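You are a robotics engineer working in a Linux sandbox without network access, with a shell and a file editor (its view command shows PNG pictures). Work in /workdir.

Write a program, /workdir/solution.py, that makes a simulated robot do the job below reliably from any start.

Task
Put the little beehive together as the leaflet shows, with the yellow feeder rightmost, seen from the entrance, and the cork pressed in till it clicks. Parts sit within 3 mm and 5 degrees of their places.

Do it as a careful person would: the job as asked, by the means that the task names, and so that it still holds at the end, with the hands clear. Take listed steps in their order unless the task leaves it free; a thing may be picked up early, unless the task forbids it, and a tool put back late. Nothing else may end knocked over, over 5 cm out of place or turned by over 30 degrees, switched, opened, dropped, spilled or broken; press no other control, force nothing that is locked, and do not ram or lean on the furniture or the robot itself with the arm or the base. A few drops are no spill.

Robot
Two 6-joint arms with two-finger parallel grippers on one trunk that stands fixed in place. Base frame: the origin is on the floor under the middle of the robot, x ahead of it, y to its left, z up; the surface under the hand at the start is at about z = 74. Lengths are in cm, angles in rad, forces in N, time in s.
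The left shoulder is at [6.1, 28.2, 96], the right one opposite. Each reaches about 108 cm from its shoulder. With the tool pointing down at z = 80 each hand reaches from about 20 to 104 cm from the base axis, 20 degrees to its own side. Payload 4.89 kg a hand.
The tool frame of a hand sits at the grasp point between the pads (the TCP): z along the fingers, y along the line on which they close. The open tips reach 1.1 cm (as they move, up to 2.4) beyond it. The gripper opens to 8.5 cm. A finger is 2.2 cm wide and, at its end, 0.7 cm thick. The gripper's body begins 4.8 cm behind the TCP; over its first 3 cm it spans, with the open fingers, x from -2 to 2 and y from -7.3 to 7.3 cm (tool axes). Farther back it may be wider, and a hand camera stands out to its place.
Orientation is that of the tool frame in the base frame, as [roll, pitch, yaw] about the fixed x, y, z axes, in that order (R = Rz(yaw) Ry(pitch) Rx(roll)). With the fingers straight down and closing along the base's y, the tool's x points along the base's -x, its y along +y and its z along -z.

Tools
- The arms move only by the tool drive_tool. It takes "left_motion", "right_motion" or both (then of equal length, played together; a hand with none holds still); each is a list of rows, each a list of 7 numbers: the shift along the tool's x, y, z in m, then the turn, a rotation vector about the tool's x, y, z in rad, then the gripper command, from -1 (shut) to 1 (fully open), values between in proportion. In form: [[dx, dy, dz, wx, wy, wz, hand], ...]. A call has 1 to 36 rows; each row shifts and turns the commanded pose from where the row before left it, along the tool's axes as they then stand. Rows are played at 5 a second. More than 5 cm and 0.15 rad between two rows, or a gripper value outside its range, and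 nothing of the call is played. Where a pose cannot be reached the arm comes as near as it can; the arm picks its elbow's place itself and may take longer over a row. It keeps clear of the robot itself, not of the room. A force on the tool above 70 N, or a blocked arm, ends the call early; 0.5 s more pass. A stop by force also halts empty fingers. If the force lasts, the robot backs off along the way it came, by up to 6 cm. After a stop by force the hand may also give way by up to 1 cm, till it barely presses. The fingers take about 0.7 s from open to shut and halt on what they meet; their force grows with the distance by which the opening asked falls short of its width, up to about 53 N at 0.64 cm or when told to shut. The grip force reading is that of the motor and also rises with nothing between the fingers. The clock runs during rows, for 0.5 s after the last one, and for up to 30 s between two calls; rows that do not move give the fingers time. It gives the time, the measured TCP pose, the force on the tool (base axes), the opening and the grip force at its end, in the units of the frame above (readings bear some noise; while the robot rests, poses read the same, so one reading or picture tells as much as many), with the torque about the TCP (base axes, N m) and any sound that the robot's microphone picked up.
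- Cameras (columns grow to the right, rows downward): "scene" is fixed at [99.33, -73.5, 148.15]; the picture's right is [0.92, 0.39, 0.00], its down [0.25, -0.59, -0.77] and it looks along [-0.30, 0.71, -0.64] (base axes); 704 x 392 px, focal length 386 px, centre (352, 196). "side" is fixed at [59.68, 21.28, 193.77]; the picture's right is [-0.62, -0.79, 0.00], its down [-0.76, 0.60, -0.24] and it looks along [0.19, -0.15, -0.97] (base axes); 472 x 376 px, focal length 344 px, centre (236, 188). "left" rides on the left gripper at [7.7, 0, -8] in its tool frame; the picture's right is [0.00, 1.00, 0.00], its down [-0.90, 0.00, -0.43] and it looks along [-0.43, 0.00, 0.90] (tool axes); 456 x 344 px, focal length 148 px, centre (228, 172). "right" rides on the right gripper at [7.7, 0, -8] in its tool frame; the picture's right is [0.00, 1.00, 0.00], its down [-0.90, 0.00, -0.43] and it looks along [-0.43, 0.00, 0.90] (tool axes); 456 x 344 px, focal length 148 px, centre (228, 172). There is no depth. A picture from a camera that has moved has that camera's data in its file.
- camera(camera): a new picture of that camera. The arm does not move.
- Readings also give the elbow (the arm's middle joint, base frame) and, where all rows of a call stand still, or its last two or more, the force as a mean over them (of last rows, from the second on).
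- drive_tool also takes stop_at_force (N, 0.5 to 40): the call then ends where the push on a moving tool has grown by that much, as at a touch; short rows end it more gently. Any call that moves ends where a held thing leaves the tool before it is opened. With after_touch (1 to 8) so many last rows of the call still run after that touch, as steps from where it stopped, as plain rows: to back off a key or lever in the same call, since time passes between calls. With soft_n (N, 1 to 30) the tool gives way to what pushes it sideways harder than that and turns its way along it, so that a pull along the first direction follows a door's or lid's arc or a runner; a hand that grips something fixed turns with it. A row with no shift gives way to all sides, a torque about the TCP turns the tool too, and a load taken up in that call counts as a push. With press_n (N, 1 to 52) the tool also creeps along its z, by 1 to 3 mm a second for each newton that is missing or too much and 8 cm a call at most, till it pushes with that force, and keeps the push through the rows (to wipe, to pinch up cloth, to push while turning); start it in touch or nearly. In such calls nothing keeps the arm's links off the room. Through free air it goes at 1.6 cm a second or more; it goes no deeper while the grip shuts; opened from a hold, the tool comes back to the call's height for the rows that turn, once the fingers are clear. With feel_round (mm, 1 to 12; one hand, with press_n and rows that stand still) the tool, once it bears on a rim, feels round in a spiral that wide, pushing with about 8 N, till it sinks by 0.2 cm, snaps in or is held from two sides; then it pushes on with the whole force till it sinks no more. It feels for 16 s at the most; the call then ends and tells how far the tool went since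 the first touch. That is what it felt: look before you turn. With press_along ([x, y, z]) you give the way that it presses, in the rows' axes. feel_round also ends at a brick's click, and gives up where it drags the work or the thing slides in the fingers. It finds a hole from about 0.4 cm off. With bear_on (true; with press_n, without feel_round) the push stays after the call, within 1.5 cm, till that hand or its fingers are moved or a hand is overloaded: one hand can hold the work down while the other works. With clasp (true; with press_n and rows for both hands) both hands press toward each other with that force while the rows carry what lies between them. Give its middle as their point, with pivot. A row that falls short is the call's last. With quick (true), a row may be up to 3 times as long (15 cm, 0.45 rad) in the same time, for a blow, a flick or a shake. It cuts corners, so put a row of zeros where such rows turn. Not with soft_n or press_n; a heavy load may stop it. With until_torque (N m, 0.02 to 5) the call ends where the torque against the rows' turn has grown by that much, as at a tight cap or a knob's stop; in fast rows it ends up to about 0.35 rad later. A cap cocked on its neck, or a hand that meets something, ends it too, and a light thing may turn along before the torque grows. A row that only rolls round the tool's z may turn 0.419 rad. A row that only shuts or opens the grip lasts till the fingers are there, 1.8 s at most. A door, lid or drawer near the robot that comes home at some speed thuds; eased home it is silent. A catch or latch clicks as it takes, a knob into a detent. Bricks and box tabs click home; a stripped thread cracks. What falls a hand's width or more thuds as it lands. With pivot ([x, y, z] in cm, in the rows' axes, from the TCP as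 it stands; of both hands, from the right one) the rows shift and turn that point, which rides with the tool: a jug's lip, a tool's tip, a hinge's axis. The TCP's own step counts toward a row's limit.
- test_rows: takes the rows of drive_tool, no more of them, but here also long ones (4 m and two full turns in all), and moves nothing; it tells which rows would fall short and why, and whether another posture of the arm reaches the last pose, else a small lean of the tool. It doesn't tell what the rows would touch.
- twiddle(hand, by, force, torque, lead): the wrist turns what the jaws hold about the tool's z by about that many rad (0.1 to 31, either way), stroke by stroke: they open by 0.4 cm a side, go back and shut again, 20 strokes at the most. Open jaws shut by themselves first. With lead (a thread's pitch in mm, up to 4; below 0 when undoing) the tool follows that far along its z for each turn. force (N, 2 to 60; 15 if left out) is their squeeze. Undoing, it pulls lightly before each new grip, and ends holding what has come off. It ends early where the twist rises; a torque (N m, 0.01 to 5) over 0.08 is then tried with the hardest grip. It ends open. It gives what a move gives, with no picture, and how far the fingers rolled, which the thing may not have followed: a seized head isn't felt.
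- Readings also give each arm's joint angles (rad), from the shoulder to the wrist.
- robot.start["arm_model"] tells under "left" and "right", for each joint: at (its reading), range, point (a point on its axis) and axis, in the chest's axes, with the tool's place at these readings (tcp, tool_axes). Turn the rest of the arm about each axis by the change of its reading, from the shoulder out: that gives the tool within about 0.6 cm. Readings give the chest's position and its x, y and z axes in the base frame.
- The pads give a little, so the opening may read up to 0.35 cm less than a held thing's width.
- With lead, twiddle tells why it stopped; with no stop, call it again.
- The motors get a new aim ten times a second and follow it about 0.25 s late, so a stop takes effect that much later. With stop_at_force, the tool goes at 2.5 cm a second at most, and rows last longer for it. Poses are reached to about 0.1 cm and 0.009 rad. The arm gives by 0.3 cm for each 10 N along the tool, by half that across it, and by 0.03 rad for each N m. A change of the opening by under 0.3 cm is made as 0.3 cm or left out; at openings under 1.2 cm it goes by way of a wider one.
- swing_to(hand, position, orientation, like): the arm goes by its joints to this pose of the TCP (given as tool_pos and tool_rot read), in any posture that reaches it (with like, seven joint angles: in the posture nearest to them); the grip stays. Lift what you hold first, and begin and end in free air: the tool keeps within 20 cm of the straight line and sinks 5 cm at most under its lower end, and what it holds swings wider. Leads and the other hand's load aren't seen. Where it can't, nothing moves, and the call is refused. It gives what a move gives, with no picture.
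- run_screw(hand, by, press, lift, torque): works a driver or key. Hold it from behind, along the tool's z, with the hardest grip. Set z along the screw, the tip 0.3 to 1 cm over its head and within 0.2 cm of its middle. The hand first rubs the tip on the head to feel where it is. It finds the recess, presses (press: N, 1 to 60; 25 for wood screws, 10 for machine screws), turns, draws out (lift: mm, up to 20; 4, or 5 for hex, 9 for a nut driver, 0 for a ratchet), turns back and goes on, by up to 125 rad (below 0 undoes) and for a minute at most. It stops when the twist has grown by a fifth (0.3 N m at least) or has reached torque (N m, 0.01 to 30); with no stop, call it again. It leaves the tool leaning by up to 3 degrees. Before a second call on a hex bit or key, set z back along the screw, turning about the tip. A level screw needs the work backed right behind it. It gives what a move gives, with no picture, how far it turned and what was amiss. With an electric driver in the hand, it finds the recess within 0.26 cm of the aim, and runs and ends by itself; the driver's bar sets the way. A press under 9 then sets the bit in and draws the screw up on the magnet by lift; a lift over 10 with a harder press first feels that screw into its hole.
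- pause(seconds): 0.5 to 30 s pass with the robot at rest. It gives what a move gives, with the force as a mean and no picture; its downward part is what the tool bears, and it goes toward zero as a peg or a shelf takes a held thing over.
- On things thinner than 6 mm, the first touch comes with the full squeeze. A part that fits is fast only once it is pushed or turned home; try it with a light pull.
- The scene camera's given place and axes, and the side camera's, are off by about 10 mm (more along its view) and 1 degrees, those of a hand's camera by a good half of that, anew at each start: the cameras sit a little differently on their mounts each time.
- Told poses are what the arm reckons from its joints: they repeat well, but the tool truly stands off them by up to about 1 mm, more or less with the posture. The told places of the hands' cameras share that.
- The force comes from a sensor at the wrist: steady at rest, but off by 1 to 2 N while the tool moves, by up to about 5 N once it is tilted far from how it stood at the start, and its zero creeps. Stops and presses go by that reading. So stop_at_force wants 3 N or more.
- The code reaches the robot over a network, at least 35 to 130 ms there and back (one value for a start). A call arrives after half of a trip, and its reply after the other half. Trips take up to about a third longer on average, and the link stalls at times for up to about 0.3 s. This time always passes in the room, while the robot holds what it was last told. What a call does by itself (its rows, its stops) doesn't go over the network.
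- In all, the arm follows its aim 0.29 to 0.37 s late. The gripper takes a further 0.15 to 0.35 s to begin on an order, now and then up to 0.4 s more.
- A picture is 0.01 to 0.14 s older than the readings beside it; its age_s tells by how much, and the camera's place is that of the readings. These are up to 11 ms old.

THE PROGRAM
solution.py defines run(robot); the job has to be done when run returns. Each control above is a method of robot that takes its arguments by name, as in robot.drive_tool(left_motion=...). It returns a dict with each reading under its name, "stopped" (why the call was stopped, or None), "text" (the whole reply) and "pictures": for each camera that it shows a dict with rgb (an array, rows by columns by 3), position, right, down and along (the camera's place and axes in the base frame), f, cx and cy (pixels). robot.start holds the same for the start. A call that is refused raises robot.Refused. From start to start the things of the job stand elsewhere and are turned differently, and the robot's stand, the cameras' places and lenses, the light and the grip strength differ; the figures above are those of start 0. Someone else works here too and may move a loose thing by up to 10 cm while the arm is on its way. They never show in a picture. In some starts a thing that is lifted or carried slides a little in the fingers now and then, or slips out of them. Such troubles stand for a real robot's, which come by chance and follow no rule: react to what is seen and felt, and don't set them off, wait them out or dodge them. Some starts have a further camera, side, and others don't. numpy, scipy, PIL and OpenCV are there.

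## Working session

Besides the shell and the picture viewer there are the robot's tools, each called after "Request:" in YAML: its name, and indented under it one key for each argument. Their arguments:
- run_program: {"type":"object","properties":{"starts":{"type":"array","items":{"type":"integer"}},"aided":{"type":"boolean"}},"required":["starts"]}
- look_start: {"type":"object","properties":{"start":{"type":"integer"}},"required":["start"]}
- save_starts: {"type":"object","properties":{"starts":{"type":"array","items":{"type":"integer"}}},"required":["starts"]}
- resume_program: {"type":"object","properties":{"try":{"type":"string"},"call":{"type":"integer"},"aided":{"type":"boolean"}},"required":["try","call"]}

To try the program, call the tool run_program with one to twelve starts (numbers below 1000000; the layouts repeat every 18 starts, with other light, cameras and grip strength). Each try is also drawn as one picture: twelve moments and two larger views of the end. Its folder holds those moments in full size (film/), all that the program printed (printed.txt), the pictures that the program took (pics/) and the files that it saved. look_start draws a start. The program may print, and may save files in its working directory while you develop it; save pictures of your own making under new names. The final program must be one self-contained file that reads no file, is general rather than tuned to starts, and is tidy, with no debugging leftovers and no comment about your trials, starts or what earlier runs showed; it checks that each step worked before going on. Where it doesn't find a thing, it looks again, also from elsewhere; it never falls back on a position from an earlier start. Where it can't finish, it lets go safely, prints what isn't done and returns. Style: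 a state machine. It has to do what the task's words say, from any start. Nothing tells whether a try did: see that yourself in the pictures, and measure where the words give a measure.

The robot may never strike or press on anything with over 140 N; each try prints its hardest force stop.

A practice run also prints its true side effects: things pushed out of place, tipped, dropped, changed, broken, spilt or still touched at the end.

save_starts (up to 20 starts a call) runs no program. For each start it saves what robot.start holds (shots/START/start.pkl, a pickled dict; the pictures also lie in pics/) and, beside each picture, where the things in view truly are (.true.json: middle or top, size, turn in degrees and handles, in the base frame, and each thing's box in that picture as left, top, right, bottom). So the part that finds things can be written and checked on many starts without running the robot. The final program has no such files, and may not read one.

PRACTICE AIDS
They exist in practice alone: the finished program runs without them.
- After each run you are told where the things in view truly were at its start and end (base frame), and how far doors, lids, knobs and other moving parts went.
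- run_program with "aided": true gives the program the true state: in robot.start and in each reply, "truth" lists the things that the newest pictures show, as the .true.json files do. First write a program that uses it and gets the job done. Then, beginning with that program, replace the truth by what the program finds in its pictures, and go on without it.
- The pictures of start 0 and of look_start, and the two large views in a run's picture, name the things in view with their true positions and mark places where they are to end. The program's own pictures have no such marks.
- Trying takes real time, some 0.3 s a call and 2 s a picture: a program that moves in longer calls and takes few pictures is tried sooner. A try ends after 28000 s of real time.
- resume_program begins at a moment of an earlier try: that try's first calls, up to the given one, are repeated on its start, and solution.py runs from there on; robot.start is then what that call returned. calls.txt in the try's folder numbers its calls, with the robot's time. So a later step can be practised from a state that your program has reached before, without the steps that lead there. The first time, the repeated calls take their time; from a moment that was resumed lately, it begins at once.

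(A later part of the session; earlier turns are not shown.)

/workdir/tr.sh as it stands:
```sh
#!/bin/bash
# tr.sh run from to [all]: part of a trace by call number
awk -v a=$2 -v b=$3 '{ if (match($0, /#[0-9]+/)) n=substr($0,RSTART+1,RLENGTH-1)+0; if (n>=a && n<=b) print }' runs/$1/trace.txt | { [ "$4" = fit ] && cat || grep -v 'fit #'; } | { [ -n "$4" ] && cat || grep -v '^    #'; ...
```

```bash
cd /workdir && cat dev/fl.py dev/sv.py; ./tr.sh 026_start72 370 374 fit
```

```text
"""load fits of a debug run"""
import sys, pickle, json, glob, numpy as np, cv2
sys.path.insert(0,'/workdir')
import importlib.util, os
os.system('cd /workdir && cat src/[a-z]_*.py > /tmp/S.py')
sys.path.insert(0,'/tmp')
import S
from S import *
from PIL import Image
np.set_printoptions(precision=2, suppress=True, linewidth=200)
KINDS={k.name:k for k in INVENTORY}
MODELS={k.name:k.model for k in INVENTORY}; MODELS['table']=TABLE[0]
NAMES = {'hive floor':FLOOR,'entrance block':BLOCK,'deep hive box':DEEP_BOX,'deep frame':DEEP_FRAME,'frame feeder':FEEDER,'queen excluder':EXCLUDER,'shallow hive box':SHALLOW_BOX,'shallow frame':SHALLOW_FRAME,'inner cover':COVER,'cork bung':CORK,'hive roof':ROOF}
def unpack(L): return [(MODELS[n],p) for n,p in L]
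def picture(run,n,hand):
    f=f'/workdir/runs/{run}/pics/{n:03d}_{hand}'
    d=json.load(open(f+'.json')); d['rgb']=np.array(Image.open(f+'.png').convert('RGB')); return d
@functools.cache
def index(run,hand):
    fs=sorted(glob.glob(f'/workdir/runs/{run}/pics/*_{hand}.json'))
    return [int(os.path.basename(f).split('_')[0]) for f in fs], np.array([camera_pose(json.load(open(f))) for f in fs])
def view(run,v):
    n,pose,opening,hand,mount,carrying=v
    ns,P=index(run,hand)
    d=np.abs(P-pose@inverse(mount)).max(axis=(1,2))
    p=picture(run,ns[int(d.argmin())],hand)
    w=View(p,pose,clear_of_gripper(p,CAMERA_MOUNT@mount,opening),calib(run,hand)[1]); w.carrying=unpack(carrying); w.n=n; w.raw=p['rgb']; w.mount=mount; w.opening=opening; w.hand=hand
    return w
def fits(run): return pickle.load(open(f'/workdir/runs/{run}/fits.pkl','rb'))
def six(T): return np.r_[T[:3, 3], np.degrees(rotation_vector(T))]
def truth_of(kind,pose,truth):
    c = carried(pose, kind.model.middle)
    T = [t for t in truth or [] if NAMES.get(t['name']) is kind]
    return min(T, key=lambda t: np.linalg.norm(t['centre'] - c)) if T else None
def true_pose(kind,pose,truth):
    t=truth_of(kind,pose,truth)
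    yaw=yaw_of(pose)+wrapped(np.radians(t['yaw'])-yaw_of(pose),np.pi)
    return upright(*t['centre'],yaw)@shift(*-kind.model.middle)
def draw(v,sets,others,scale=4,pad=25,box=None):
    """sets: list of (group,pose,colour)"""
    im=cv2.resize(v.raw,None,fx=scale,fy=scale,interpolation=cv2.INTER_CUBIC); P=[]
    for group,pose,col in sets:
        m=edge_marks(v,group,pose,others)
        for p,w in zip(m.pixels,m.weights):
            q=((p+0.5)*scale-0.5); cv2.circle(im,(int(q[0]*16),int(q[1]*16)),16,col,-1,cv2.LINE_AA,4)
        P.append(m.pixels)
    P=np.vstack(P)
    a=np.maximum(P.min(0)-pad,0).astype(int)*scale; b=(P.max(0)+pad).astype(int)*scale
    if box: a=np.array(box[:2])*scale; b=np.array(box[2:])*scale
    return im[a[1]:b[1],a[0]:b[0]]
def side(ims,f):
    H=max(i.shape[0] for i in ims)
    Image.fromarray(np.hstack([np.pad(i,((0,H-i.shape[0]),(0,4),(0,0))) for i in ims])).save(f)
@functools.cache
def calib(run,hand):
    f=f'/workdir/runs/{run}/calib_{hand}.pkl'
    ns,_=index(run,hand); ns=[n for n in ns if n>0][:5]
    pics=[picture(run,n,hand) for n in ns]
    if not os.path.exists(f): pickle.dump(mount_error(pics)[0],open(f,'wb'))
    m=pickle.load(open(f,'rb'))
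    return m,light_gain([View(p,camera_pose(p)@m,clear_of_gripper(p,CAMERA_MOUNT@m,8.5)) for p in pics]),pics
def survey_views(run):
    views=[]
    for hand in HANDS:
        m,g,pics=calib(run,hand)
        for p in pics:
            v=View(p,camera_pose(p)@m,clear_of_gripper(p,CAMERA_MOUNT@m,8.5),g); v.raw=p['rgb']; views.append(v)
    return views
def survey_things(run):
    import re
    T=[]
    for l in open(f'/workdir/runs/{run}/trace.txt'):
        if l.startswith(('CHOOSE','SEARCH')): break
        m=re.match(r'   ([a-z ]+) \[(.*)\]',l)
        if m:
            v=np.array(m[2].split(),float); T.append(Thing(KINDS[m[1]],shift(*v[:3])@turn(*np.radians(v[3:]))))
    return T
def start_truth(run):
    s=int(run.split('start')[1])
    T=json.load(open(glob.glob(f'/workdir/shots/{s%18}/pics/*scene*.true.json')[0]))
    return T if isinstance(T,list) else T.get('things',T)
def holds(run):
    """sequences of look_holding fits, one list per grasp: (kind, pinch, lean, [fit...], hive errs)"""
    import re
    F=fits(run); by={}
    for f in F: by.setdefault(f['n'],[]).append(f)
    seqs=[]; n=0
    for l in open(f'/workdir/runs/{run}/trace.txt'):
        m=re.search(r'#(\d+)',l)
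        if m: n=int(m[1])
        m=re.match(r'== (.*) at .* lean (\d+) .*Pinch\(x=([-\d.]+), y=([-\d.]+), bottom=([\d.]+), heading=(?:np.float64\()?([\d.]+)',l)
        if m: cur=dict(kind=KINDS[m[1]],lean=int(m[2]),pinch=[float(m[k]) for k in (3,4,5,6)],looks=[]); seqs.append(cur)
        if l.startswith('      hold'): cur['looks'].append(dict(f=by[n][0],hive=None,n=n))
        if l.startswith('      hive') and cur['looks'] and cur['looks'][-1]['n']==n and 'err' in l:
            cur['looks'][-1]['hive']=np.array(re.search(r'err \[(.*?)\]',l)[1].split(),float)
    return [s for s in seqs if s['looks']]
"""sv.py run n[,n..] [scale] [box]: show views with the fitted models"""
from fl import *
run=sys.argv[1]; ns=[int(x) for x in sys.argv[2].split(',')]; sc=int(sys.argv[3]) if len(sys.argv)>3 else 2
box=[int(x) for x in sys.argv[4].split(',')] if len(sys.argv)>4 else [60,20,400,344]
F=fits(run); ims=[]
for n in ns:
    fs=[f for f in F if f['n']==n]
    best={}
    for f in fs:
        k=tuple(g[0] for g in f['group'])
        if k not in best or f['match']>best[k]['match']+0.1: best[k]=f
    im=None
    for f,col in zip(best.values(),[(255,0,255),(0,255,255),(255,255,0)]):
        v=view(run,f['views'][-1])
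        if im is None: im=cv2.resize(v.raw,None,fx=sc,fy=sc,interpolation=cv2.INTER_CUBIC)
        print(n,[g[0] for g in f['group']],round(float(f['match']),2))
        if not os.environ.get('RAW'):
          for p in edge_marks(v,unpack(f['group']),f['pose'],unpack(f['others'])).pixels:
            q=((p+0.5)*sc-0.5); cv2.circle(im,(int(q[0]*16),int(q[1]*16)),12,col,-1,cv2.LINE_AA,4)
    ims.append(im[box[1]*sc:box[3]*sc,box[0]*sc:box[2]*sc])
side(ims,'/tmp/a.png')
 #370 t586 l rows 15 [77.14, 27.22, 105.17] w 1.2 F [0.0, 0.9, -1.8] T [-0.12, 0.08, 0.04]
 fit #371 n1 match 0.70 3 moved [-0.09 -0. 0.02 -0.31 0.07 -0.02]
 fit #371 n1 match 0.70 12 moved [-0.09 -0.01 0.52 -0.32 0.07 -0.02]
 hold [ 0.06 0. 0.05 0. -0.03 0. ] err [ 0.06 -0. -0.06] yaw 0.4 tilt 0.4/0
 fit #371 n1 match 0.54 3 moved [-0.11 -0.02 -0.05 -0.01 -0. -0.02]
 fit #371 n1 match 0.53 12 moved [-0.12 -0.02 -0.05 -0.01 0.01 -0.01]
 hive [ 83.55 10.06 73.91 0.01 -0.01 -84.57] err [ 0.04 0.06 -0.04] yaw -0.6 tilt 0.0/0
 #372 t589 l rows 7 [77.22, 9.07, 105.06] w 1.2 F [-0.3, 0.9, -1.7] T [-0.13, 0.03, 0.02]
SEAT #372 real 608
 fit #373 n1 match 0.76 3 moved [-0.08 -0.02 0.04 -0.2 0.17 -0.07]
 fit #373 n1 match 0.76 12 moved [-0.08 -0.02 0.54 -0.21 0.17 -0.07]
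 hold [ 0.06 0. 0.05 0. -0.03 0. ] err [ 0.06 -0.06 -0.12] yaw 0.5 tilt 0.3/0
 fit #373 n1 match 0.49 3 moved [-0.01 0.05 0. -0. -0. 0.17]
 fit #373 n1 match 0.50 12 moved [-0.23 0.33 -0. 0. 0.02 1.98]
 fit #373 n1 match 0.39 5 moved [-0.17 0.61 0. -0. 0. -2.86]
 fit #373 n1 match 0.64 5 moved [ 0.24 -0.37 0. 0. 0. 2.38]
 hive [84.67 9.59 73.91 -0. -0. 6.72] err [ 1.17 -0.41 -0.04] yaw -89.3 tilt 0.0/0
 #374 t592 l rows 25 sf5.0 [79.94, 7.25, 104.98] w 1.2 F [-0.4, 0.9, -1.8] T [-0.15, 0.03, 0.03] left hand out of reach, approached as far as the arm can: row 9 (row 9: j
 TROUBLE Trouble('the left arm fell short of its pose')
RECOVER #374 real 612
CARRY #374 real 612
```

```bash
cd /workdir/dev && export OMP_NUM_THREADS=1 OPENBLAS_NUM_THREADS=1 && RAW=1 python3 sv.py 026_start72 371,373 2 0,0,456,344
```

```text
371 ['inner cover'] 0.7
371 ['shallow box', 'queen excluder', 'shallow frame', 'shallow frame', 'shallow frame', 'shallow frame'] 0.54
373 ['inner cover'] 0.76
373 ['shallow box', 'queen excluder', 'shallow frame', 'shallow frame', 'shallow frame', 'shallow frame'] 0.64
```

View /tmp/a.png

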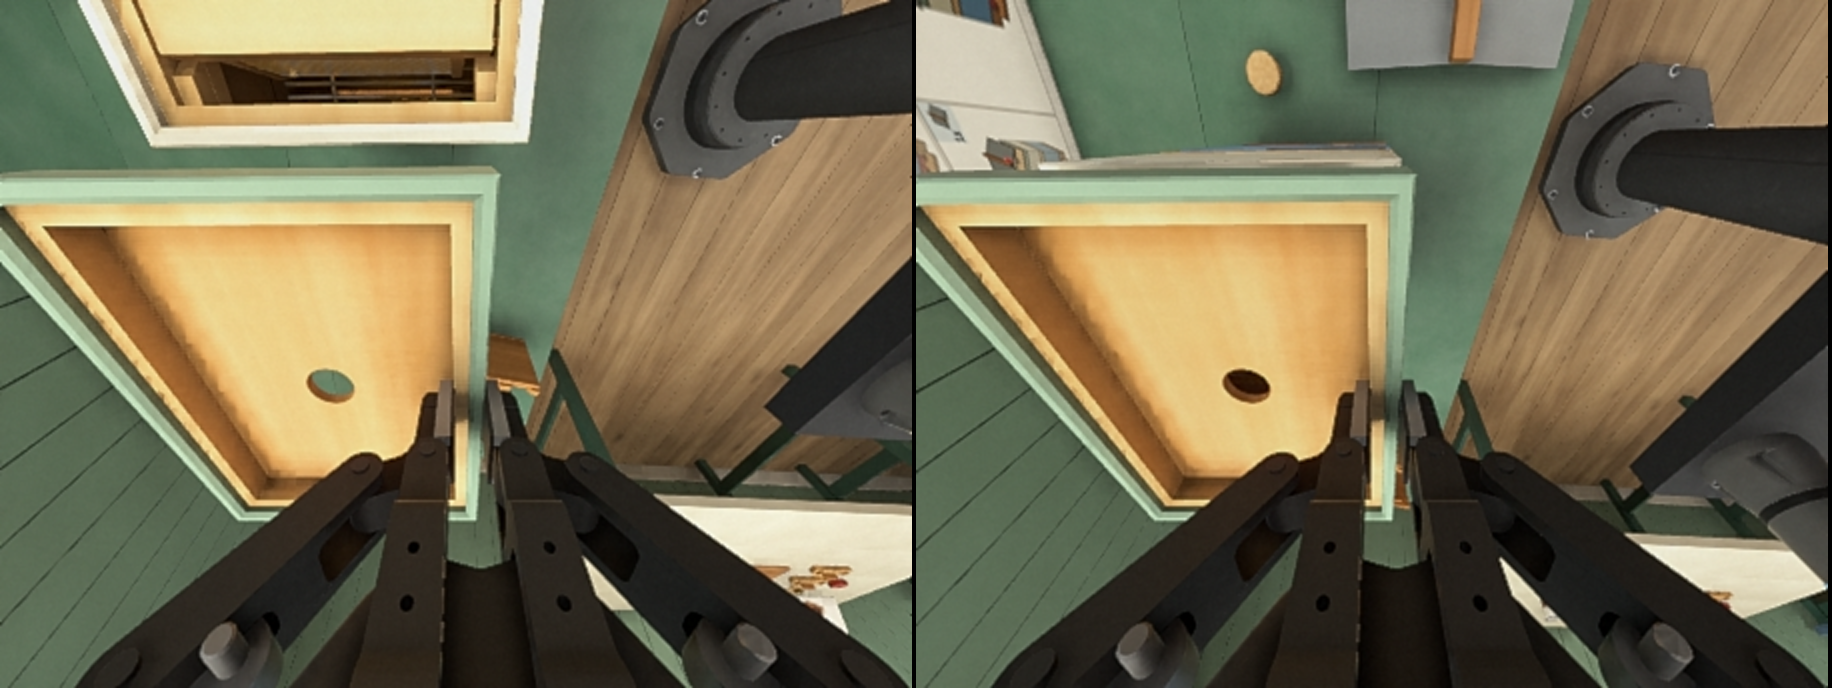

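```bash
cd /workdir && ./tr.sh 026_start73 330 345 fit; echo ....; ./tr.sh 026_start73 392 430 all | cut -c1-150
```

```text
 #330 t549 r rows 2 [100.45, -10.41, 84.3] w 1.79 F [0.6, 0.7, -2.0] T [-0.01, -0.04, -0.04]
 #331 t552 r rows 14 [79.16, 1.68, 109.66] w 1.79 F [0.9, 2.0, -0.7] T [-0.25, 0.09, -0.11]
 fit #332 n1 match 0.49 3 moved [-0.02 0. -0. 0.01 -0.07 0.12]
 fit #332 n1 match 0.61 12 moved [-0.05 0. 0.5 0.02 -0.19 0.27]
 hold [ 0.09 0.1 0.21 0. -0.14 -0. ] err [ 0.14 -0.01 -0.06] yaw -0.8 tilt 0.1/2
 fit #332 n1 match 0.63 3 moved [-0.05 0.08 -0.04 0.02 -0.04 -0.19]
 fit #332 n1 match 0.63 12 moved [-0.05 0.08 -0.04 0.02 -0.04 -0.18]
 hive [ 75.99 -0.14 73.94 0.05 -0.01 105.17] err [-0. -0.05 -0.01] yaw 0.2 tilt 0.0/0
 #333 t554 r rows 3 [73.87, 4.58, 109.63] w 1.79 F [0.8, 0.9, -1.1] T [-0.09, 0.05, -0.07]
SEAT #333 real 653
 fit #334 n1 match 0.52 3 moved [-0. -0. 0. 0.03 -0.02 -0. ]
 fit #334 n1 match 0.53 12 moved [-0. -0. 0.5 0.04 -0.02 0. ]
 hold [ 0.09 0.1 0.21 0. -0.14 -0. ] err [ 0.05 -0.01 -0.09] yaw -0.8 tilt 0.1/2
 fit #334 n1 match 0.73 3 moved [ 0.02 -0.01 -0.01 0.03 -0.04 0.12]
 fit #334 n1 match 0.74 12 moved [ 0.02 -0.01 -0.01 0.03 -0.04 0.12]
 hive [ 75.97 -0.11 73.93 0.06 -0. 105.29] err [-0.01 -0.02 -0.02] yaw 0.3 tilt 0.1/0
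 #335 t556 r rows 2 sf5.0 [73.78, 4.61, 109.63] w 1.79 F [1.1, 1.0, -0.7] T [-0.1, 0.13, -0.07]
 #336 t560 r rows 16 sf5.0 [73.81, 4.62, 102.96] w 1.79 F [1.3, 2.0, -0.1] T [-0.26, 0.16, -0.09]
 lower 2.8 -> 2.76
 fit #337 n1 match 0.41 3 moved [-0. -0. -0.01 0.02 -0.01 -0.02]
 fit #337 n1 match 0.54 12 moved [-0.01 -0. -0.67 -0. -0.03 0.07]
 hold [ 0.49 0.1 1.3 0. -0.14 -0. ] err [ 0.1 -0.02 -1.22] yaw -0.8 tilt 0.4/3
 fit #337 n1 match 0.73 3 moved [-0.04 -0.01 0.04 -0. -0.13 0.06]
 fit #337 n1 match 0.74 12 moved [-0.04 -0.02 0.03 0.1 -0.15 -0.07]
 hive [ 75.99 -0.11 73.97 0.12 -0.1 105.35] err [-0. -0.06 0.02] yaw 0.3 tilt 0.1/0
 #338 t561 r rows 2 sf5.0 [73.81, 4.62, 102.95] w 1.79 F [0.1, 1.7, -0.7] T [-0.22, -0.01, -0.09]
 #339 t563 r rows 3 sf5.0 [73.91, 4.57, 102.42] w 1.79 F [0.9, 2.4, -1.2] T [-0.29, 0.08, -0.13]
 #340 t565 r rows 9 sf5.0 [73.83, 4.61, 100.93] w 1.79 F [1.4, 1.8, -0.2] T [-0.22, 0.19, -0.1]
 lower -0.5 [0. 0.] -> -0.49
 fit #341 n1 match 0.34 3 moved [-0. 0. -0. -0. -0. 0.04]
 fit #341 n1 match 0.34 12 moved [ 0. 0. 0.44 -0. 0.01 0.02]
 TROUBLE Trouble("the shallow frame isn't seen in the fingers")
RECOVER #341 real 662
 #342 t571 r rows 24 sf14 [73.89, 4.54, 111.01] w 1.79 F [0.9, 1.4, -1.3] T [-0.17, 0.07, -0.09]
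CARRY #342 real 668
 #343 t575 r rows 12 [69.19, 21.72, 86.09] w 1.79 F [-0.2, 1.1, -0.5] T [-0.15, -0.05, -0.08]
SET_DOWN #343 real 671
 fit #344 n1 match 0.30 3 moved [ 0.01 -0. 0. -0. 0.02 -0.01]
 fit #344 n1 match 0.30 12 moved [ 0.01 -0. 0.5 -0. 0.02 -0.01]
 TROUBLE Trouble("the shallow frame isn't seen in the fingers")
RECOVER #344 real 671
 #345 t578 r rows 8 sf5.0 [69.2, 21.73, 83.21] w 1.79 F [0.6, 2.1, -0.5] T [-0.26, 0.06, -0.11] the right forearm leant on something, up to 5 N
....
 hold [ 0.06 0. -0.07 0. -0.24 0. ] err [-0.06 -0.07 0.1 ] yaw -0.1 tilt 0.4/0
CARRY #392 real 749
 #393 t670 l rows 19 [73.73, -4.15, 104.92] w 1.2 F [0.4, -0.2, -0.5] T [0.1, 0.1, -0.01]
 hold [ 0.06 0. -0.07 0. -0.24 0. ] err [-0.06 -0.06 0.13] yaw 0.2 tilt 0.2/0
 hive [ 75.96 0.04 74.11 0.06 -0.04 105.28] err [-0.03 0.02 0.16] yaw 0.3 tilt 0.1/0
 #395 t673 l rows 5 [73.82, 7.88, 105.11] w 1.2 F [0.7, -0.6, -1.1] T [0.15, 0.11, -0.01]
SEAT #395 real 757
 hold [ 0.06 0. -0.07 0. -0.24 0. ] err [-0.07 -0.02 0.11] yaw 0.2 tilt 0.2/0
 hive [ 74.37 -10.05 74.11 -0.01 0.02 57.07] err [ -1.62 -10.05 0.16] yaw -47.9 tilt 0.0/0
 #397 t678 l rows 28 sf5.0 [77.13, 0.41, 105.05] w 1.2 F [0.6, -0.2, -0.8] T [0.09, 0.07, -0.01] left hand out of reach, approached as far as the arm 
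 TROUBLE Trouble('the left arm fell short of its pose')
RECOVER #397 real 762
 #398 t691 l rows 35 sf5.0 [77.11, 0.37, 102.94] w 1.2 F [0.8, -0.8, -0.6] T [0.19, 0.09, 0.0]  TOUCH
 #399 t692 l rows 2 [77.11, 0.37, 102.96] w 3.01 F [0.8, -0.7, 0.6] T [0.09, 0.11, 0.01]
 #400 t695 l rows 8 sf8 [77.12, 0.38, 106.04] w 3.01 F [0.9, -0.6, 0.0] T [0.07, 0.12, -0.02]
SEARCH #400 real 783
 #401 t697 l rows 6 [73.8, 7.87, 105.07] w 3.01 F [0.6, -1.1, 0.0] T [0.15, 0.09, -0.01]
 #402 t698 l rows 4 [73.75, 7.99, 109.9] w 3.01 F [0.5, -0.7, 0.1] T [0.09, 0.07, -0.02]
 #403 t704 l rows 24 [55.93, 46.12, 107.8] w 3.01 F [1.3, -0.5, -0.2] T [0.07, 0.19, -0.02]
 #404 t705 l rows 2 [56.08, 46.16, 108.0] w 3.01 F [0.4, -0.8, 0.5] T [0.11, 0.06, -0.02]
 #405 t709 r rows 14 [75.04, -6.52, 114.67] w 3.36 F [0.7, 0.5, 0.2] T [-0.08, 0.08, 0.01]
 #406 t711 r rows 2 [75.04, -6.54, 114.68] w 8.51 F [0.9, 0.7, 0.1] T [-0.1, 0.11, 0.02]
 #408 t714 r rows 12 [75.88, -7.49, 113.45] w 8.51 F [0.5, 1.6, 1.5] T [-0.24, 0.08, -0.01]
 #410 t718 r rows 12 [75.08, -8.49, 113.45] w 8.51 F [0.6, 1.0, 0.7] T [-0.11, 0.08, 0.0]
 hive [ 74.37 -10.05 74.11 -0.01 0.02 57.07] err [ -1.62 -10.05 0.16] yaw -47.9 tilt 0.0/0
 locate roof True err [ 0.02 -0.05 0.01] yaw 0.4 tilt 0.0/0
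 station [74.85 -7.5 99.26]
 #412 t741 r rows 26 [71.97, -26.9, 93.82] w 8.51 F [0.5, 0.9, 0.4] T [-0.15, 0.07, 0.05]
 #414 t745 r rows 18 [58.97, -16.07, 88.39] w 8.51 F [1.0, 1.6, 1.0] T [-0.19, 0.16, -0.09]
 #416 t749 r rows 15 [61.27, -1.8, 88.23] w 8.51 F [0.2, 0.3, 1.3] T [-0.02, 0.02, 0.02]
 hive [ 74.37 -10.05 74.11 -0.01 0.02 57.07] err [ -1.62 -10.05 0.16] yaw -47.9 tilt 0.0/0
 locate roof True err [ 0.04 -0.09 -0.05] yaw 0.4 tilt 0.1/0
 station [ 74. -16. 74.]
 FOUND inner cover [74.94 -7.52 98.92 2.73 -3.67 73.6 ] err [ 0.11 -0.03 -0.09] yaw -0.4 tilt 4.3/4
CHOOSE #417 real 835
== roof at [ 74.04 -20.89 73.95 0.07 -0.03 3.36] right lean 40 cant 0 pinch [ 0. -3. 3.9] w1.8 open 3.6/3.6 cost 7.2 -> table [ 86. 18. 74. -0. -0. -9
APPROACH #417 real 835
 #418 t766 r rows 27 [74.21, -25.46, 84.9] w 8.51 F [1.5, 0.1, -0.2] T [-0.01, 0.19, 0.19]
 #419 t768 r rows 2 [74.21, -25.46, 84.9] w 3.55 F [1.6, 0.3, -0.7] T [0.01, 0.19, 0.19]
 locate roof True err [ 0.09 -0.13 -0.01] yaw 0.4 tilt 0.2/0
GRASP #420 real 842
 #421 t769 r rows 2 [74.39, -25.54, 84.91] w 3.55 F [1.0, 1.6, -0.4] T [-0.16, 0.13, 0.16]
 #422 t772 r rows 11 sf4 [74.35, -25.52, 80.52] w 3.55 F [1.3, -0.6, 1.1] T [-0.09, 0.14, 0.15]
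 locate roof False err [ 0.09 -0.13 -0.01] yaw 0.4 tilt 0.2/0
 TROUBLE Trouble("the roof wasn't between the fingers")
RECOVER #423 real 844
 #424 t775 r rows 11 sf14 [74.37, -25.54, 84.82] w 3.55 F [1.1, 0.5, -0.9] T [-0.01, 0.14, 0.15]
CHOOSE #424 real 845
== roof at [ 74.08 -20.92 73.99 0.18 0.02 3.4 ] right lean 40 cant 0 pinch [ 0. -3. 3.9] w1.8 open 3.6/3.6 cost 8.6 -> table [ 86. 18. 74. -0. -0. -90
APPROACH #424 real 845
 #425 t778 r rows 10 [74.35, -25.54, 102.59] w 3.55 F [1.8, 0.4, -0.4] T [-0.03, 0.22, 0.19]
 #426 t780 r rows 2 [74.35, -25.54, 102.58] w 3.55 F [1.5, 0.5, -0.4] T [-0.04, 0.18, 0.17]
 locate roof True err [ 0.09 -0.13 -0.01] yaw 0.4 tilt 0.0/0
GRASP #427 real 847
 #428 t781 r rows 2 [74.37, -25.44, 102.68] w 3.55 F [1.6, -0.1, -0.5] T [0.02, 0.21, 0.2]
 #429 t789 r rows 35 sf4 [74.43, -25.56, 86.98] w 3.55 F [0.8, 0.1, -0.3] T [-0.01, 0.11, 0.14]
 #430 t793 r rows 16 sf4 [74.36, -25.6, 80.53] w 3.55 F [1.0, -0.9, 0.0] T [0.07, 0.14, 0.15]
```

```bash
cd /workdir && ./tr.sh 026_start73 318 331 fit | cut -c1-200; grep -n "^== shallow frame" runs/026_start73/trace.txt | cut -c1-220; cd dev && export OMP_NUM_THREADS=1 OPENBLAS_NUM_THREADS=1 && python3 sv.py 026_start73 329,334,337,341 3 150,40,310,260
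```

```text
 #318 t532 r rows 2 [73.75, 1.06, 103.58] w 2.16 F [0.6, 1.8, 0.8] T [-0.24, 0.06, 0.0]
 #319 t534 r rows 5 [79.74, -9.36, 104.36] w 2.16 F [-0.3, 1.5, 0.1] T [-0.22, -0.03, 0.02]
 fit #320 n2 match 0.83 3 moved [ 0.04 -0.02 0.01 -0.12 0.03 0.15]
 fit #320 n2 match 0.83 12 moved [ 0.06 -0.04 0.01 -0.31 -0.09 0.23]
 misfit aside 0.05 proud 0.02
 CHECKED shallow frame m 0.83 0.83 aside 0.05 proud 0.02 OK err [ 0.1 -0.01 0.03] yaw 0.4 tilt 0.1/0
CHOOSE #320 real 637
== shallow frame at [101.43 -9.84 74.03 -2.6 0.02 168.24] right lean 20 cant 22 pinch [0. 0. 5.6] w1.8 open 3.4/2.2 cost 3.7 -> hive [ 74.67 4.97 91.74 0.04 -0.06 105.36]
APPROACH #320 real 637
 #321 t538 r rows 13 [100.18, -10.39, 85.47] w 2.16 F [1.0, 1.5, -1.5] T [-0.11, 0.03, -0.08]
 #322 t539 r rows 2 [100.19, -10.39, 85.47] w 3.36 F [1.0, 1.2, -1.3] T [-0.08, 0.04, -0.06]
 fit #323 n1 match 0.71 3 moved [ 0.09 -0.08 -0.07 -0.21 -0.03 -0.43]
 fit #323 n1 match 0.71 12 moved [ 0.1 -0.08 -0.07 -0.21 -0.06 -0.42]
 locate shallow frame True err [ 0.05 -0.05 -0.07] yaw -0.2 tilt 0.2/0
GRASP #323 real 642
 #324 t540 r rows 2 [100.41, -10.45, 85.47] w 3.36 F [0.7, 0.6, -1.7] T [-0.01, -0.03, -0.03]
 #325 t543 r rows 9 sf4 [100.47, -10.41, 82.0] w 3.36 F [0.6, 1.7, -0.7] T [-0.16, 0.03, -0.09]
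 fit #326 n1 match 0.67 3 moved [-0. -0.02 -0.09 -0.35 -0.25 -0.07]
 fit #326 n1 match 0.66 12 moved [-0. -0.03 -0.1 -0.35 -0.22 -0.08]
 locate shallow frame True err [ 0.07 -0.04 -0.09] yaw -0.2 tilt 0.4/0
 fit #326 n2 match 0.69 3 moved [-0.02 -0.03 -0.11 -0.44 -0.05 0.08]
 fit #326 n2 match 0.69 12 moved [-0.01 -0.03 -0.11 -0.43 -0.12 0.07]
 locate shallow frame True err [ 0.08 -0.01 -0.11] yaw -0.2 tilt 0.4/0
 #327 t545 r rows 2 [100.47, -10.42, 82.14] w 1.79 F [0.5, 2.2, 1.5] T [-0.11, 0.03, -0.03]
 #328 t547 r rows 6 sf14 [100.46, -10.43, 83.95] w 1.79 F [1.8, 1.5, -1.8] T [-0.11, 0.13, -0.05]
 fit #329 n1 match 0.29 3 moved [-0.02 0. -0. -0.01 -0.09 0.18]
 fit #329 n1 match 0.68 12 moved [-0.26 0.01 0.14 -0.07 -0.02 0.02]
 hold [ 0.09 0.1 0.21 0. -0.14 -0. ] err [ 0.06 0.03 -0.02] yaw -1.2 tilt 22.0/20
CARRY #329 real 647
 #330 t549 r rows 2 [100.45, -10.41, 84.3] w 1.79 F [0.6, 0.7, -2.0] T [-0.01, -0.04, -0.04]
 #331 t552 r rows 14 [79.16, 1.68, 109.66] w 1.79 F [0.9, 2.0, -0.7] T [-0.25, 0.09, -0.11]
604:== shallow frame at [ 92.03 -19.67  74.19  -0.27  -0.24  28.15] right lean 10 cant 0 pinch [0.  0.  5.6] w1.8 open 3.4/2.2 cost 1.3 -> hive [ 77.37  -5.03  91.67  -0.03  -0.04 105.19] attempt 1
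672:== shallow frame at [ 76.85 -40.13  75.59   2.84  -1.11 168.05] right lean 10 cant 0 pinch [0.  0.  5.1] w1.8 open 3.4/2.2 cost 0.8 -> hive [ 76.46  -1.66  91.72  -0.04  -0.06 105.19] attempt 1
747:== shallow frame at [ 64.28 -41.81  74.02  -0.31   0.81 175.44] right lean 0 cant 0 pinch [ 0.  -1.8  5.1] w1.8 open 3.4/2.2 cost 1.2 -> hive [ 75.53   1.63  91.71   0.06   0.   -74.7 ] attempt 1
813:== shallow frame at [101.43  -9.84  74.03  -2.6    0.02 168.24] right lean 20 cant 22 pinch [0.  0.  5.6] w1.8 open 3.4/2.2 cost 3.7 -> hive [ 74.67   4.97  91.74   0.04  -0.06 105.36] attempt 1
923:== shallow frame at [ 69.72  21.95  74.08  -2.59   1.54 105.58] left lean 0 cant 0 pinch [0.  0.  5.6] w1.8 open 3.4/2.2 cost 1.1 -> hive [ 74.61   4.91  91.73   0.12  -0.1  105.35] attempt 4
329 ['shallow frame'] 0.68
334 ['shallow frame'] 0.52
334 ['shallow box', 'queen excluder', 'shallow frame', 'shallow frame', 'shallow frame'] 0.73
337 ['shallow frame'] 0.54
337 ['shallow box', 'queen excluder', 'shallow frame', 'shallow frame', 'shallow frame'] 0.73
341 ['shallow frame'] 0.34
```

View /tmp/a.png

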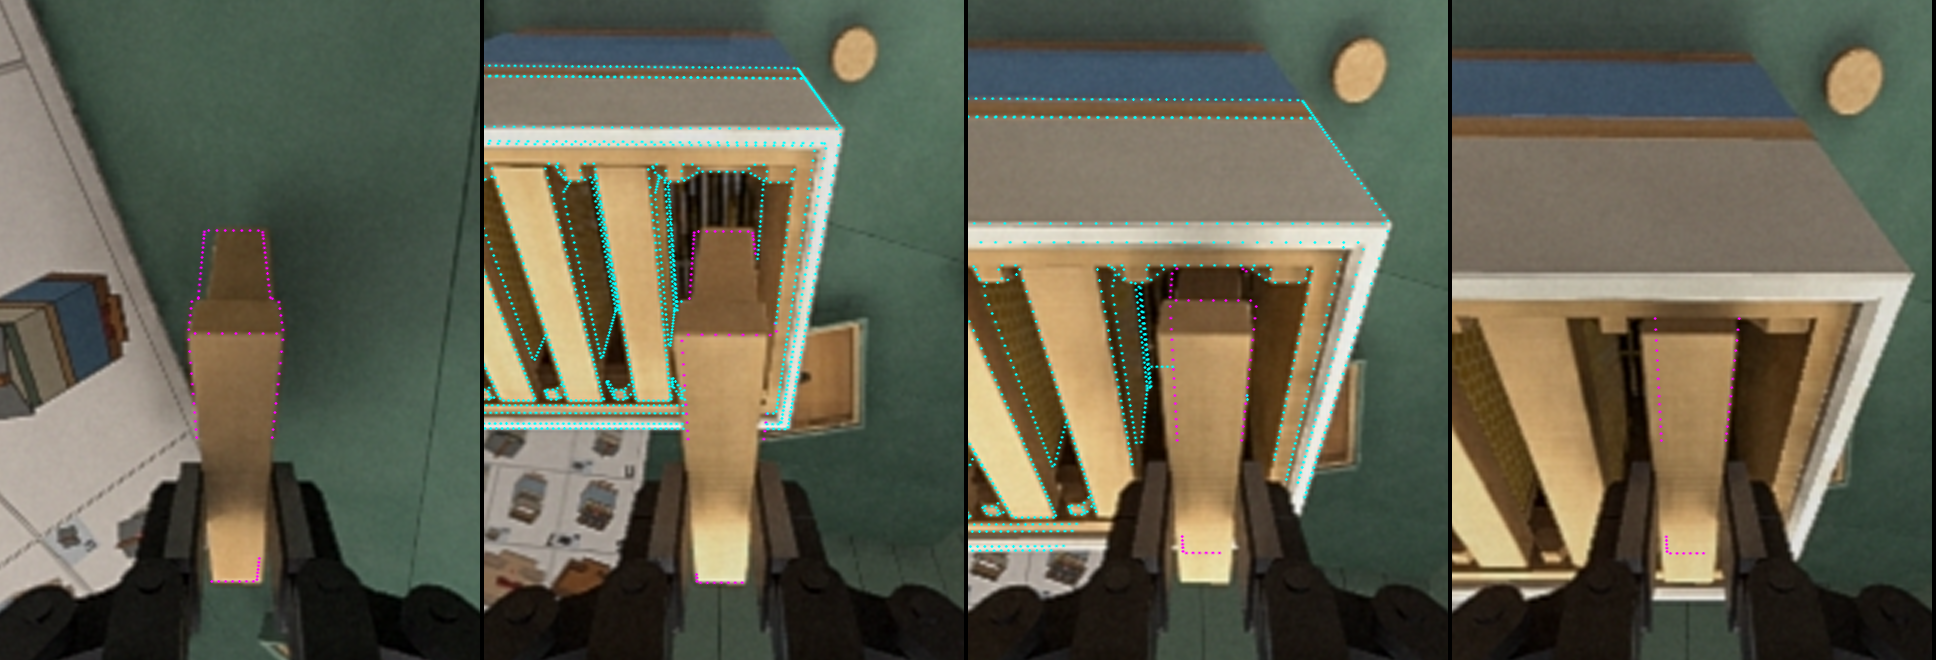

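```bash
cd /workdir && ./tr.sh 026_start77 414 464 fit | cut -c1-170 | grep -v "^ #4[3-5]"; 
```

```text
 #414 t663 l rows 18 [56.14, 46.23, 108.0] w 3.0 F [-0.7, -0.7, -0.3] T [0.09, -0.1, -0.02]
 #415 t668 r rows 19 [93.96, -42.02, 80.5] w 2.16 F [0.5, 0.4, -0.4] T [-0.07, 0.07, 0.0]
 #416 t669 r rows 2 [93.96, -42.02, 80.57] w 4.96 F [0.4, 0.8, -0.2] T [-0.11, 0.06, -0.01]
 fit #417 n1 match 0.83 3 moved [ 0. 0.01 0.01 -0.01 0.04 0.21]
 fit #417 n1 match 0.83 12 moved [ 0. 0.01 0.02 -0.01 0.03 1.29]
 locate cork True err [-0.03 -0.05 -0.04] yaw 71.7 tilt 0.0/0
GRASP #417 real 776
 #418 t670 r rows 2 [93.98, -42.13, 80.54] w 4.96 F [0.2, 0.5, -0.4] T [-0.09, 0.03, 0.0]
 #419 t672 r rows 8 sf4 [94.01, -42.0, 77.56] w 4.96 F [0.5, 0.5, 0.3] T [-0.07, 0.07, 0.0]
 fit #420 n1 match 0.77 3 moved [-0.01 0.04 0.05 -0.03 -0.02 -0.11]
 fit #420 n1 match 0.78 12 moved [-0.01 0.05 0.06 -0.02 -0.02 -1.43]
 locate cork True err [ 0. -0.02 0. ] yaw 71.6 tilt 0.0/0
 fit #420 n2 match 0.79 3 moved [ 0. -0.01 0.04 -0.04 0.01 0.07]
 fit #420 n2 match 0.79 12 moved [ 0. -0.01 0.04 -0.04 0.01 0.35]
 locate cork True err [-0.01 -0.03 -0.01] yaw 71.6 tilt 0.0/0
 #421 t674 r rows 2 [94.02, -42.0, 77.57] w 3.0 F [0.1, 0.6, 0.3] T [-0.08, 0.03, 0.0]
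 misfit aside 39.86 proud -24.69
 #422 t676 r rows 6 sf14 [94.02, -41.98, 79.5] w 3.0 F [0.4, 0.5, -0.1] T [-0.09, 0.06, -0.01]
 fit #423 n1 match 0.76 3 moved [ 0. 0. -0. -0. 0. -0.]
 fit #423 n1 match 0.76 12 moved [ 0. 0. 0.49 -0. 0. 0. ]
 hold [-0.04 0. 0.02 -0. 0.14 -0. ] err [ 0.01 -0.02 0.03] yaw 71.5 tilt 0.3/0
CARRY #423 real 781
 #424 t681 r rows 20 [59.24, -4.53, 106.43] w 3.0 F [0.2, 0.2, 0.0] T [-0.02, 0.03, 0.01]
 fit #425 n1 match 0.27 3 moved [ 0. -0. 0.01 0.01 0.01 -0. ]
 fit #425 n1 match 0.27 12 moved [ 0. -0. 0.53 0. 0. 0. ]
 TROUBLE Trouble("the cork isn't seen in the fingers")
RECOVER #425 real 784
CARRY #425 real 785
 #426 t687 r rows 20 [90.1, -47.92, 79.33] w 3.0 F [0.2, 0.5, -0.1] T [-0.08, 0.02, -0.01]
SET_DOWN #426 real 788
 fit #427 n1 match 0.83 3 moved [ 0.01 -0. 0.02 -0. 0.01 -0. ]
 fit #427 n1 match 0.84 12 moved [ 0.01 0.01 0.54 -0.01 0.01 0. ]
 hold [-0.04 0. 0.02 -0. 0.14 -0. ] err [-0.04 -0.04 -0.04] yaw 71.2 tilt 0.1/0
 #428 t688 r rows 2 sf5.0 [90.04, -48.04, 79.34] w 3.0 F [0.1, 0.6, -0.1] T [-0.1, 0.01, -0.01]
 #429 t689 r rows 3 sf5.0 [90.02, -47.92, 78.5] w 3.0 F [0.6, 0.7, 0.3] T [-0.1, 0.08, 0.01]
 lower -0.5 -> 0.07
 misfit aside 0.02 proud 0.07
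 fit #433 n1 match 0.86 3 moved [ 0.02 0.01 0.06 -0.05 -0.01 -0.17]
 fit #433 n1 match 0.86 12 moved [ 0.02 0.01 0.06 -0.05 -0.01 -1.09]
 locate cork True err [-0.01 -0.01 0.01] yaw 71.5 tilt 0.0/0
CHOOSE #433 real 794
== cork at [ 89.99 -48.01 74.06 -0.05 0.03 -90.5 ] right lean 0 cant 0 pinch [0. 0. 1.1] w3.0 open 5.0/5.0 cost 0.2 -> hive [ 69.77 -10.37 98.74 0.07 0.04 -68.02] attempt
APPROACH #433 real 794
 fit #436 n1 match 0.83 3 moved [-0.01 -0.07 0.02 0.01 0.05 0.18]
 fit #436 n1 match 0.83 12 moved [-0.01 -0.07 0.02 0. 0.05 0.83]
 locate cork True err [-0.07 -0. -0.03] yaw 71.7 tilt 0.1/0
GRASP #436 real 798
 fit #439 n1 match 0.75 3 moved [ 0.03 0.05 0.03 -0.02 0.09 0.28]
 fit #439 n1 match 0.74 12 moved [ 0.03 0.06 0.04 -0.01 0.09 1.63]
 locate cork True err [-0.02 -0.03 -0.02] yaw 72.0 tilt 0.1/0
 fit #439 n2 match 0.76 3 moved [-0.02 -0.03 0.02 -0.01 0.13 0.13]
 fit #439 n2 match 0.76 12 moved [-0.01 -0.03 0.02 -0. 0.13 0.53]
 locate cork True err [-0.05 -0.01 -0.03] yaw 72.1 tilt 0.1/0
 misfit aside 42.71 proud -24.71
 fit #442 n1 match 0.70 3 moved [-0. -0.01 0.02 0.02 0. -0. ]
 fit #442 n1 match 0.70 12 moved [ 0.01 -0.01 0.55 0.01 0.01 -0. ]
 hold [ 0.02 0. -0.04 0. -0.52 0. ] err [-0.01 -0.07 0. ] yaw 71.9 tilt 0.1/1
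CARRY #442 real 802
 fit #444 n1 match 0.28 3 moved [-0. -0.01 0.01 0.02 -0.01 -0. ]
 fit #444 n1 match 0.28 12 moved [ 0. -0.01 0.55 0.01 0. 0. ]
 TROUBLE Trouble("the cork isn't seen in the fingers")
RECOVER #444 real 805
CARRY #444 real 807
SET_DOWN #445 real 809
 fit #446 n1 match 0.71 3 moved [-0. -0.01 0.02 0.01 0.01 -0. ]
 fit #446 n1 match 0.71 12 moved [ 0.01 -0.01 0.55 0.01 0.01 -0. ]
 hold [ 0.02 0. -0.04 0. -0.52 0. ] err [-0.02 -0.05 0.02] yaw 71.9 tilt 0.3/1
 lower -0.5 -> 0.03
 misfit aside 0.03 proud 0.04
 fit #452 n1 match 0.85 3 moved [-0.01 -0.02 0.03 -0.02 0.03 0.21]
 fit #452 n1 match 0.84 12 moved [-0.01 -0.03 0.04 -0.02 0.03 1.21]
 locate cork True err [-0.06 -0.08 -0.02] yaw 72.1 tilt 0.0/0
CHOOSE #452 real 815
== cork at [ 89.94 -47.98 74.03 0.01 0.04 -89.9 ] right lean 0 cant 0 pinch [0. 0. 1.1] w3.0 open 5.0/5.0 cost 1.0 -> hive [ 69.77 -10.37 98.74 0.07 0.04 -68.02] attempt 
APPROACH #452 real 815
 fit #454 n1 match 0.76 3 moved [ 0.03 -0.03 0.02 -0.05 0.05 -0.25]
 fit #454 n1 match 0.76 12 moved [ 0.03 -0.03 0.03 -0.05 0.05 -1.51]
 locate cork True err [-0.09 -0.11 -0.03] yaw 71.8 tilt 0.1/0
GRASP #454 real 816
 fit #457 n1 match 0.63 3 moved [ 0.06 0.08 0.09 -0.04 0.04 -0.05]
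 fit #457 n1 match 0.62 12 moved [ 0.07 0.09 0.09 -0.04 0.04 -0.14]
 locate cork True err [-0. -0.17 0.04] yaw 71.8 tilt 0.1/0
 fit #457 n2 match 0.67 3 moved [-0.03 -0.03 0.07 -0.1 0.1 -0.41]
 fit #457 n2 match 0.67 12 moved [-0.03 -0.03 0.07 -0.1 0.1 -1.23]
 locate cork True err [-0.04 -0.14 0.02] yaw 71.4 tilt 0.1/0
 misfit aside 42.74 proud -24.67
 fit #460 n1 match 0.47 3 moved [ 0. -0.02 0.01 0.01 0.01 -0. ]
 fit #460 n1 match 0.45 12 moved [ 0.01 -0.01 0.55 0. 0.02 -0. ]
 hold [ 0.13 0. -0.03 -0. -0.14 0. ] err [ 0.1 -0.08 0.1 ] yaw 71.8 tilt 0.3/0
CARRY #460 real 820
 #461 t742 r rows 18 [75.52, -25.17, 104.25] w 0.0 F [0.3, 0.8, -0.2] T [-0.13, 0.04, 0.0] heard: thud  the held thing left the tool; the commanded pose is now the measur
 TROUBLE Trouble('the cork left the fingers')
RECOVER #461 real 822
 #462 t744 r rows 2 [75.52, -25.15, 104.27] w 4.96 F [0.2, 0.2, -0.1] T [-0.04, 0.02, 0.0]
SEARCH #462 real 823
 #463 t746 r rows 6 [75.51, -25.14, 112.82] w 4.96 F [-0.3, 0.3, -0.4] T [-0.04, -0.05, 0.0]
 #464 t749 r rows 11 [75.14, -28.22, 94.62] w 4.96 F [0.3, 0.7, 0.2] T [-0.12, 0.02, 0.01]
```

```bash
cd /workdir/dev && export OMP_NUM_THREADS=1 OPENBLAS_NUM_THREADS=1 && python3 sv.py 026_start77 422,425,441,444 4 170,130,290,270
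```

```text
Traceback (most recent call last):
  File "/workdir/dev/sv.py", line 20, in <module>
    ims.append(im[box[1]*sc:box[3]*sc,box[0]*sc:box[2]*sc])
               ~~^^^^^^^^^^^^^^^^^^^^^^^^^^^^^^^^^^^^^^^^^
TypeError: 'NoneType' object is not subscriptable
```

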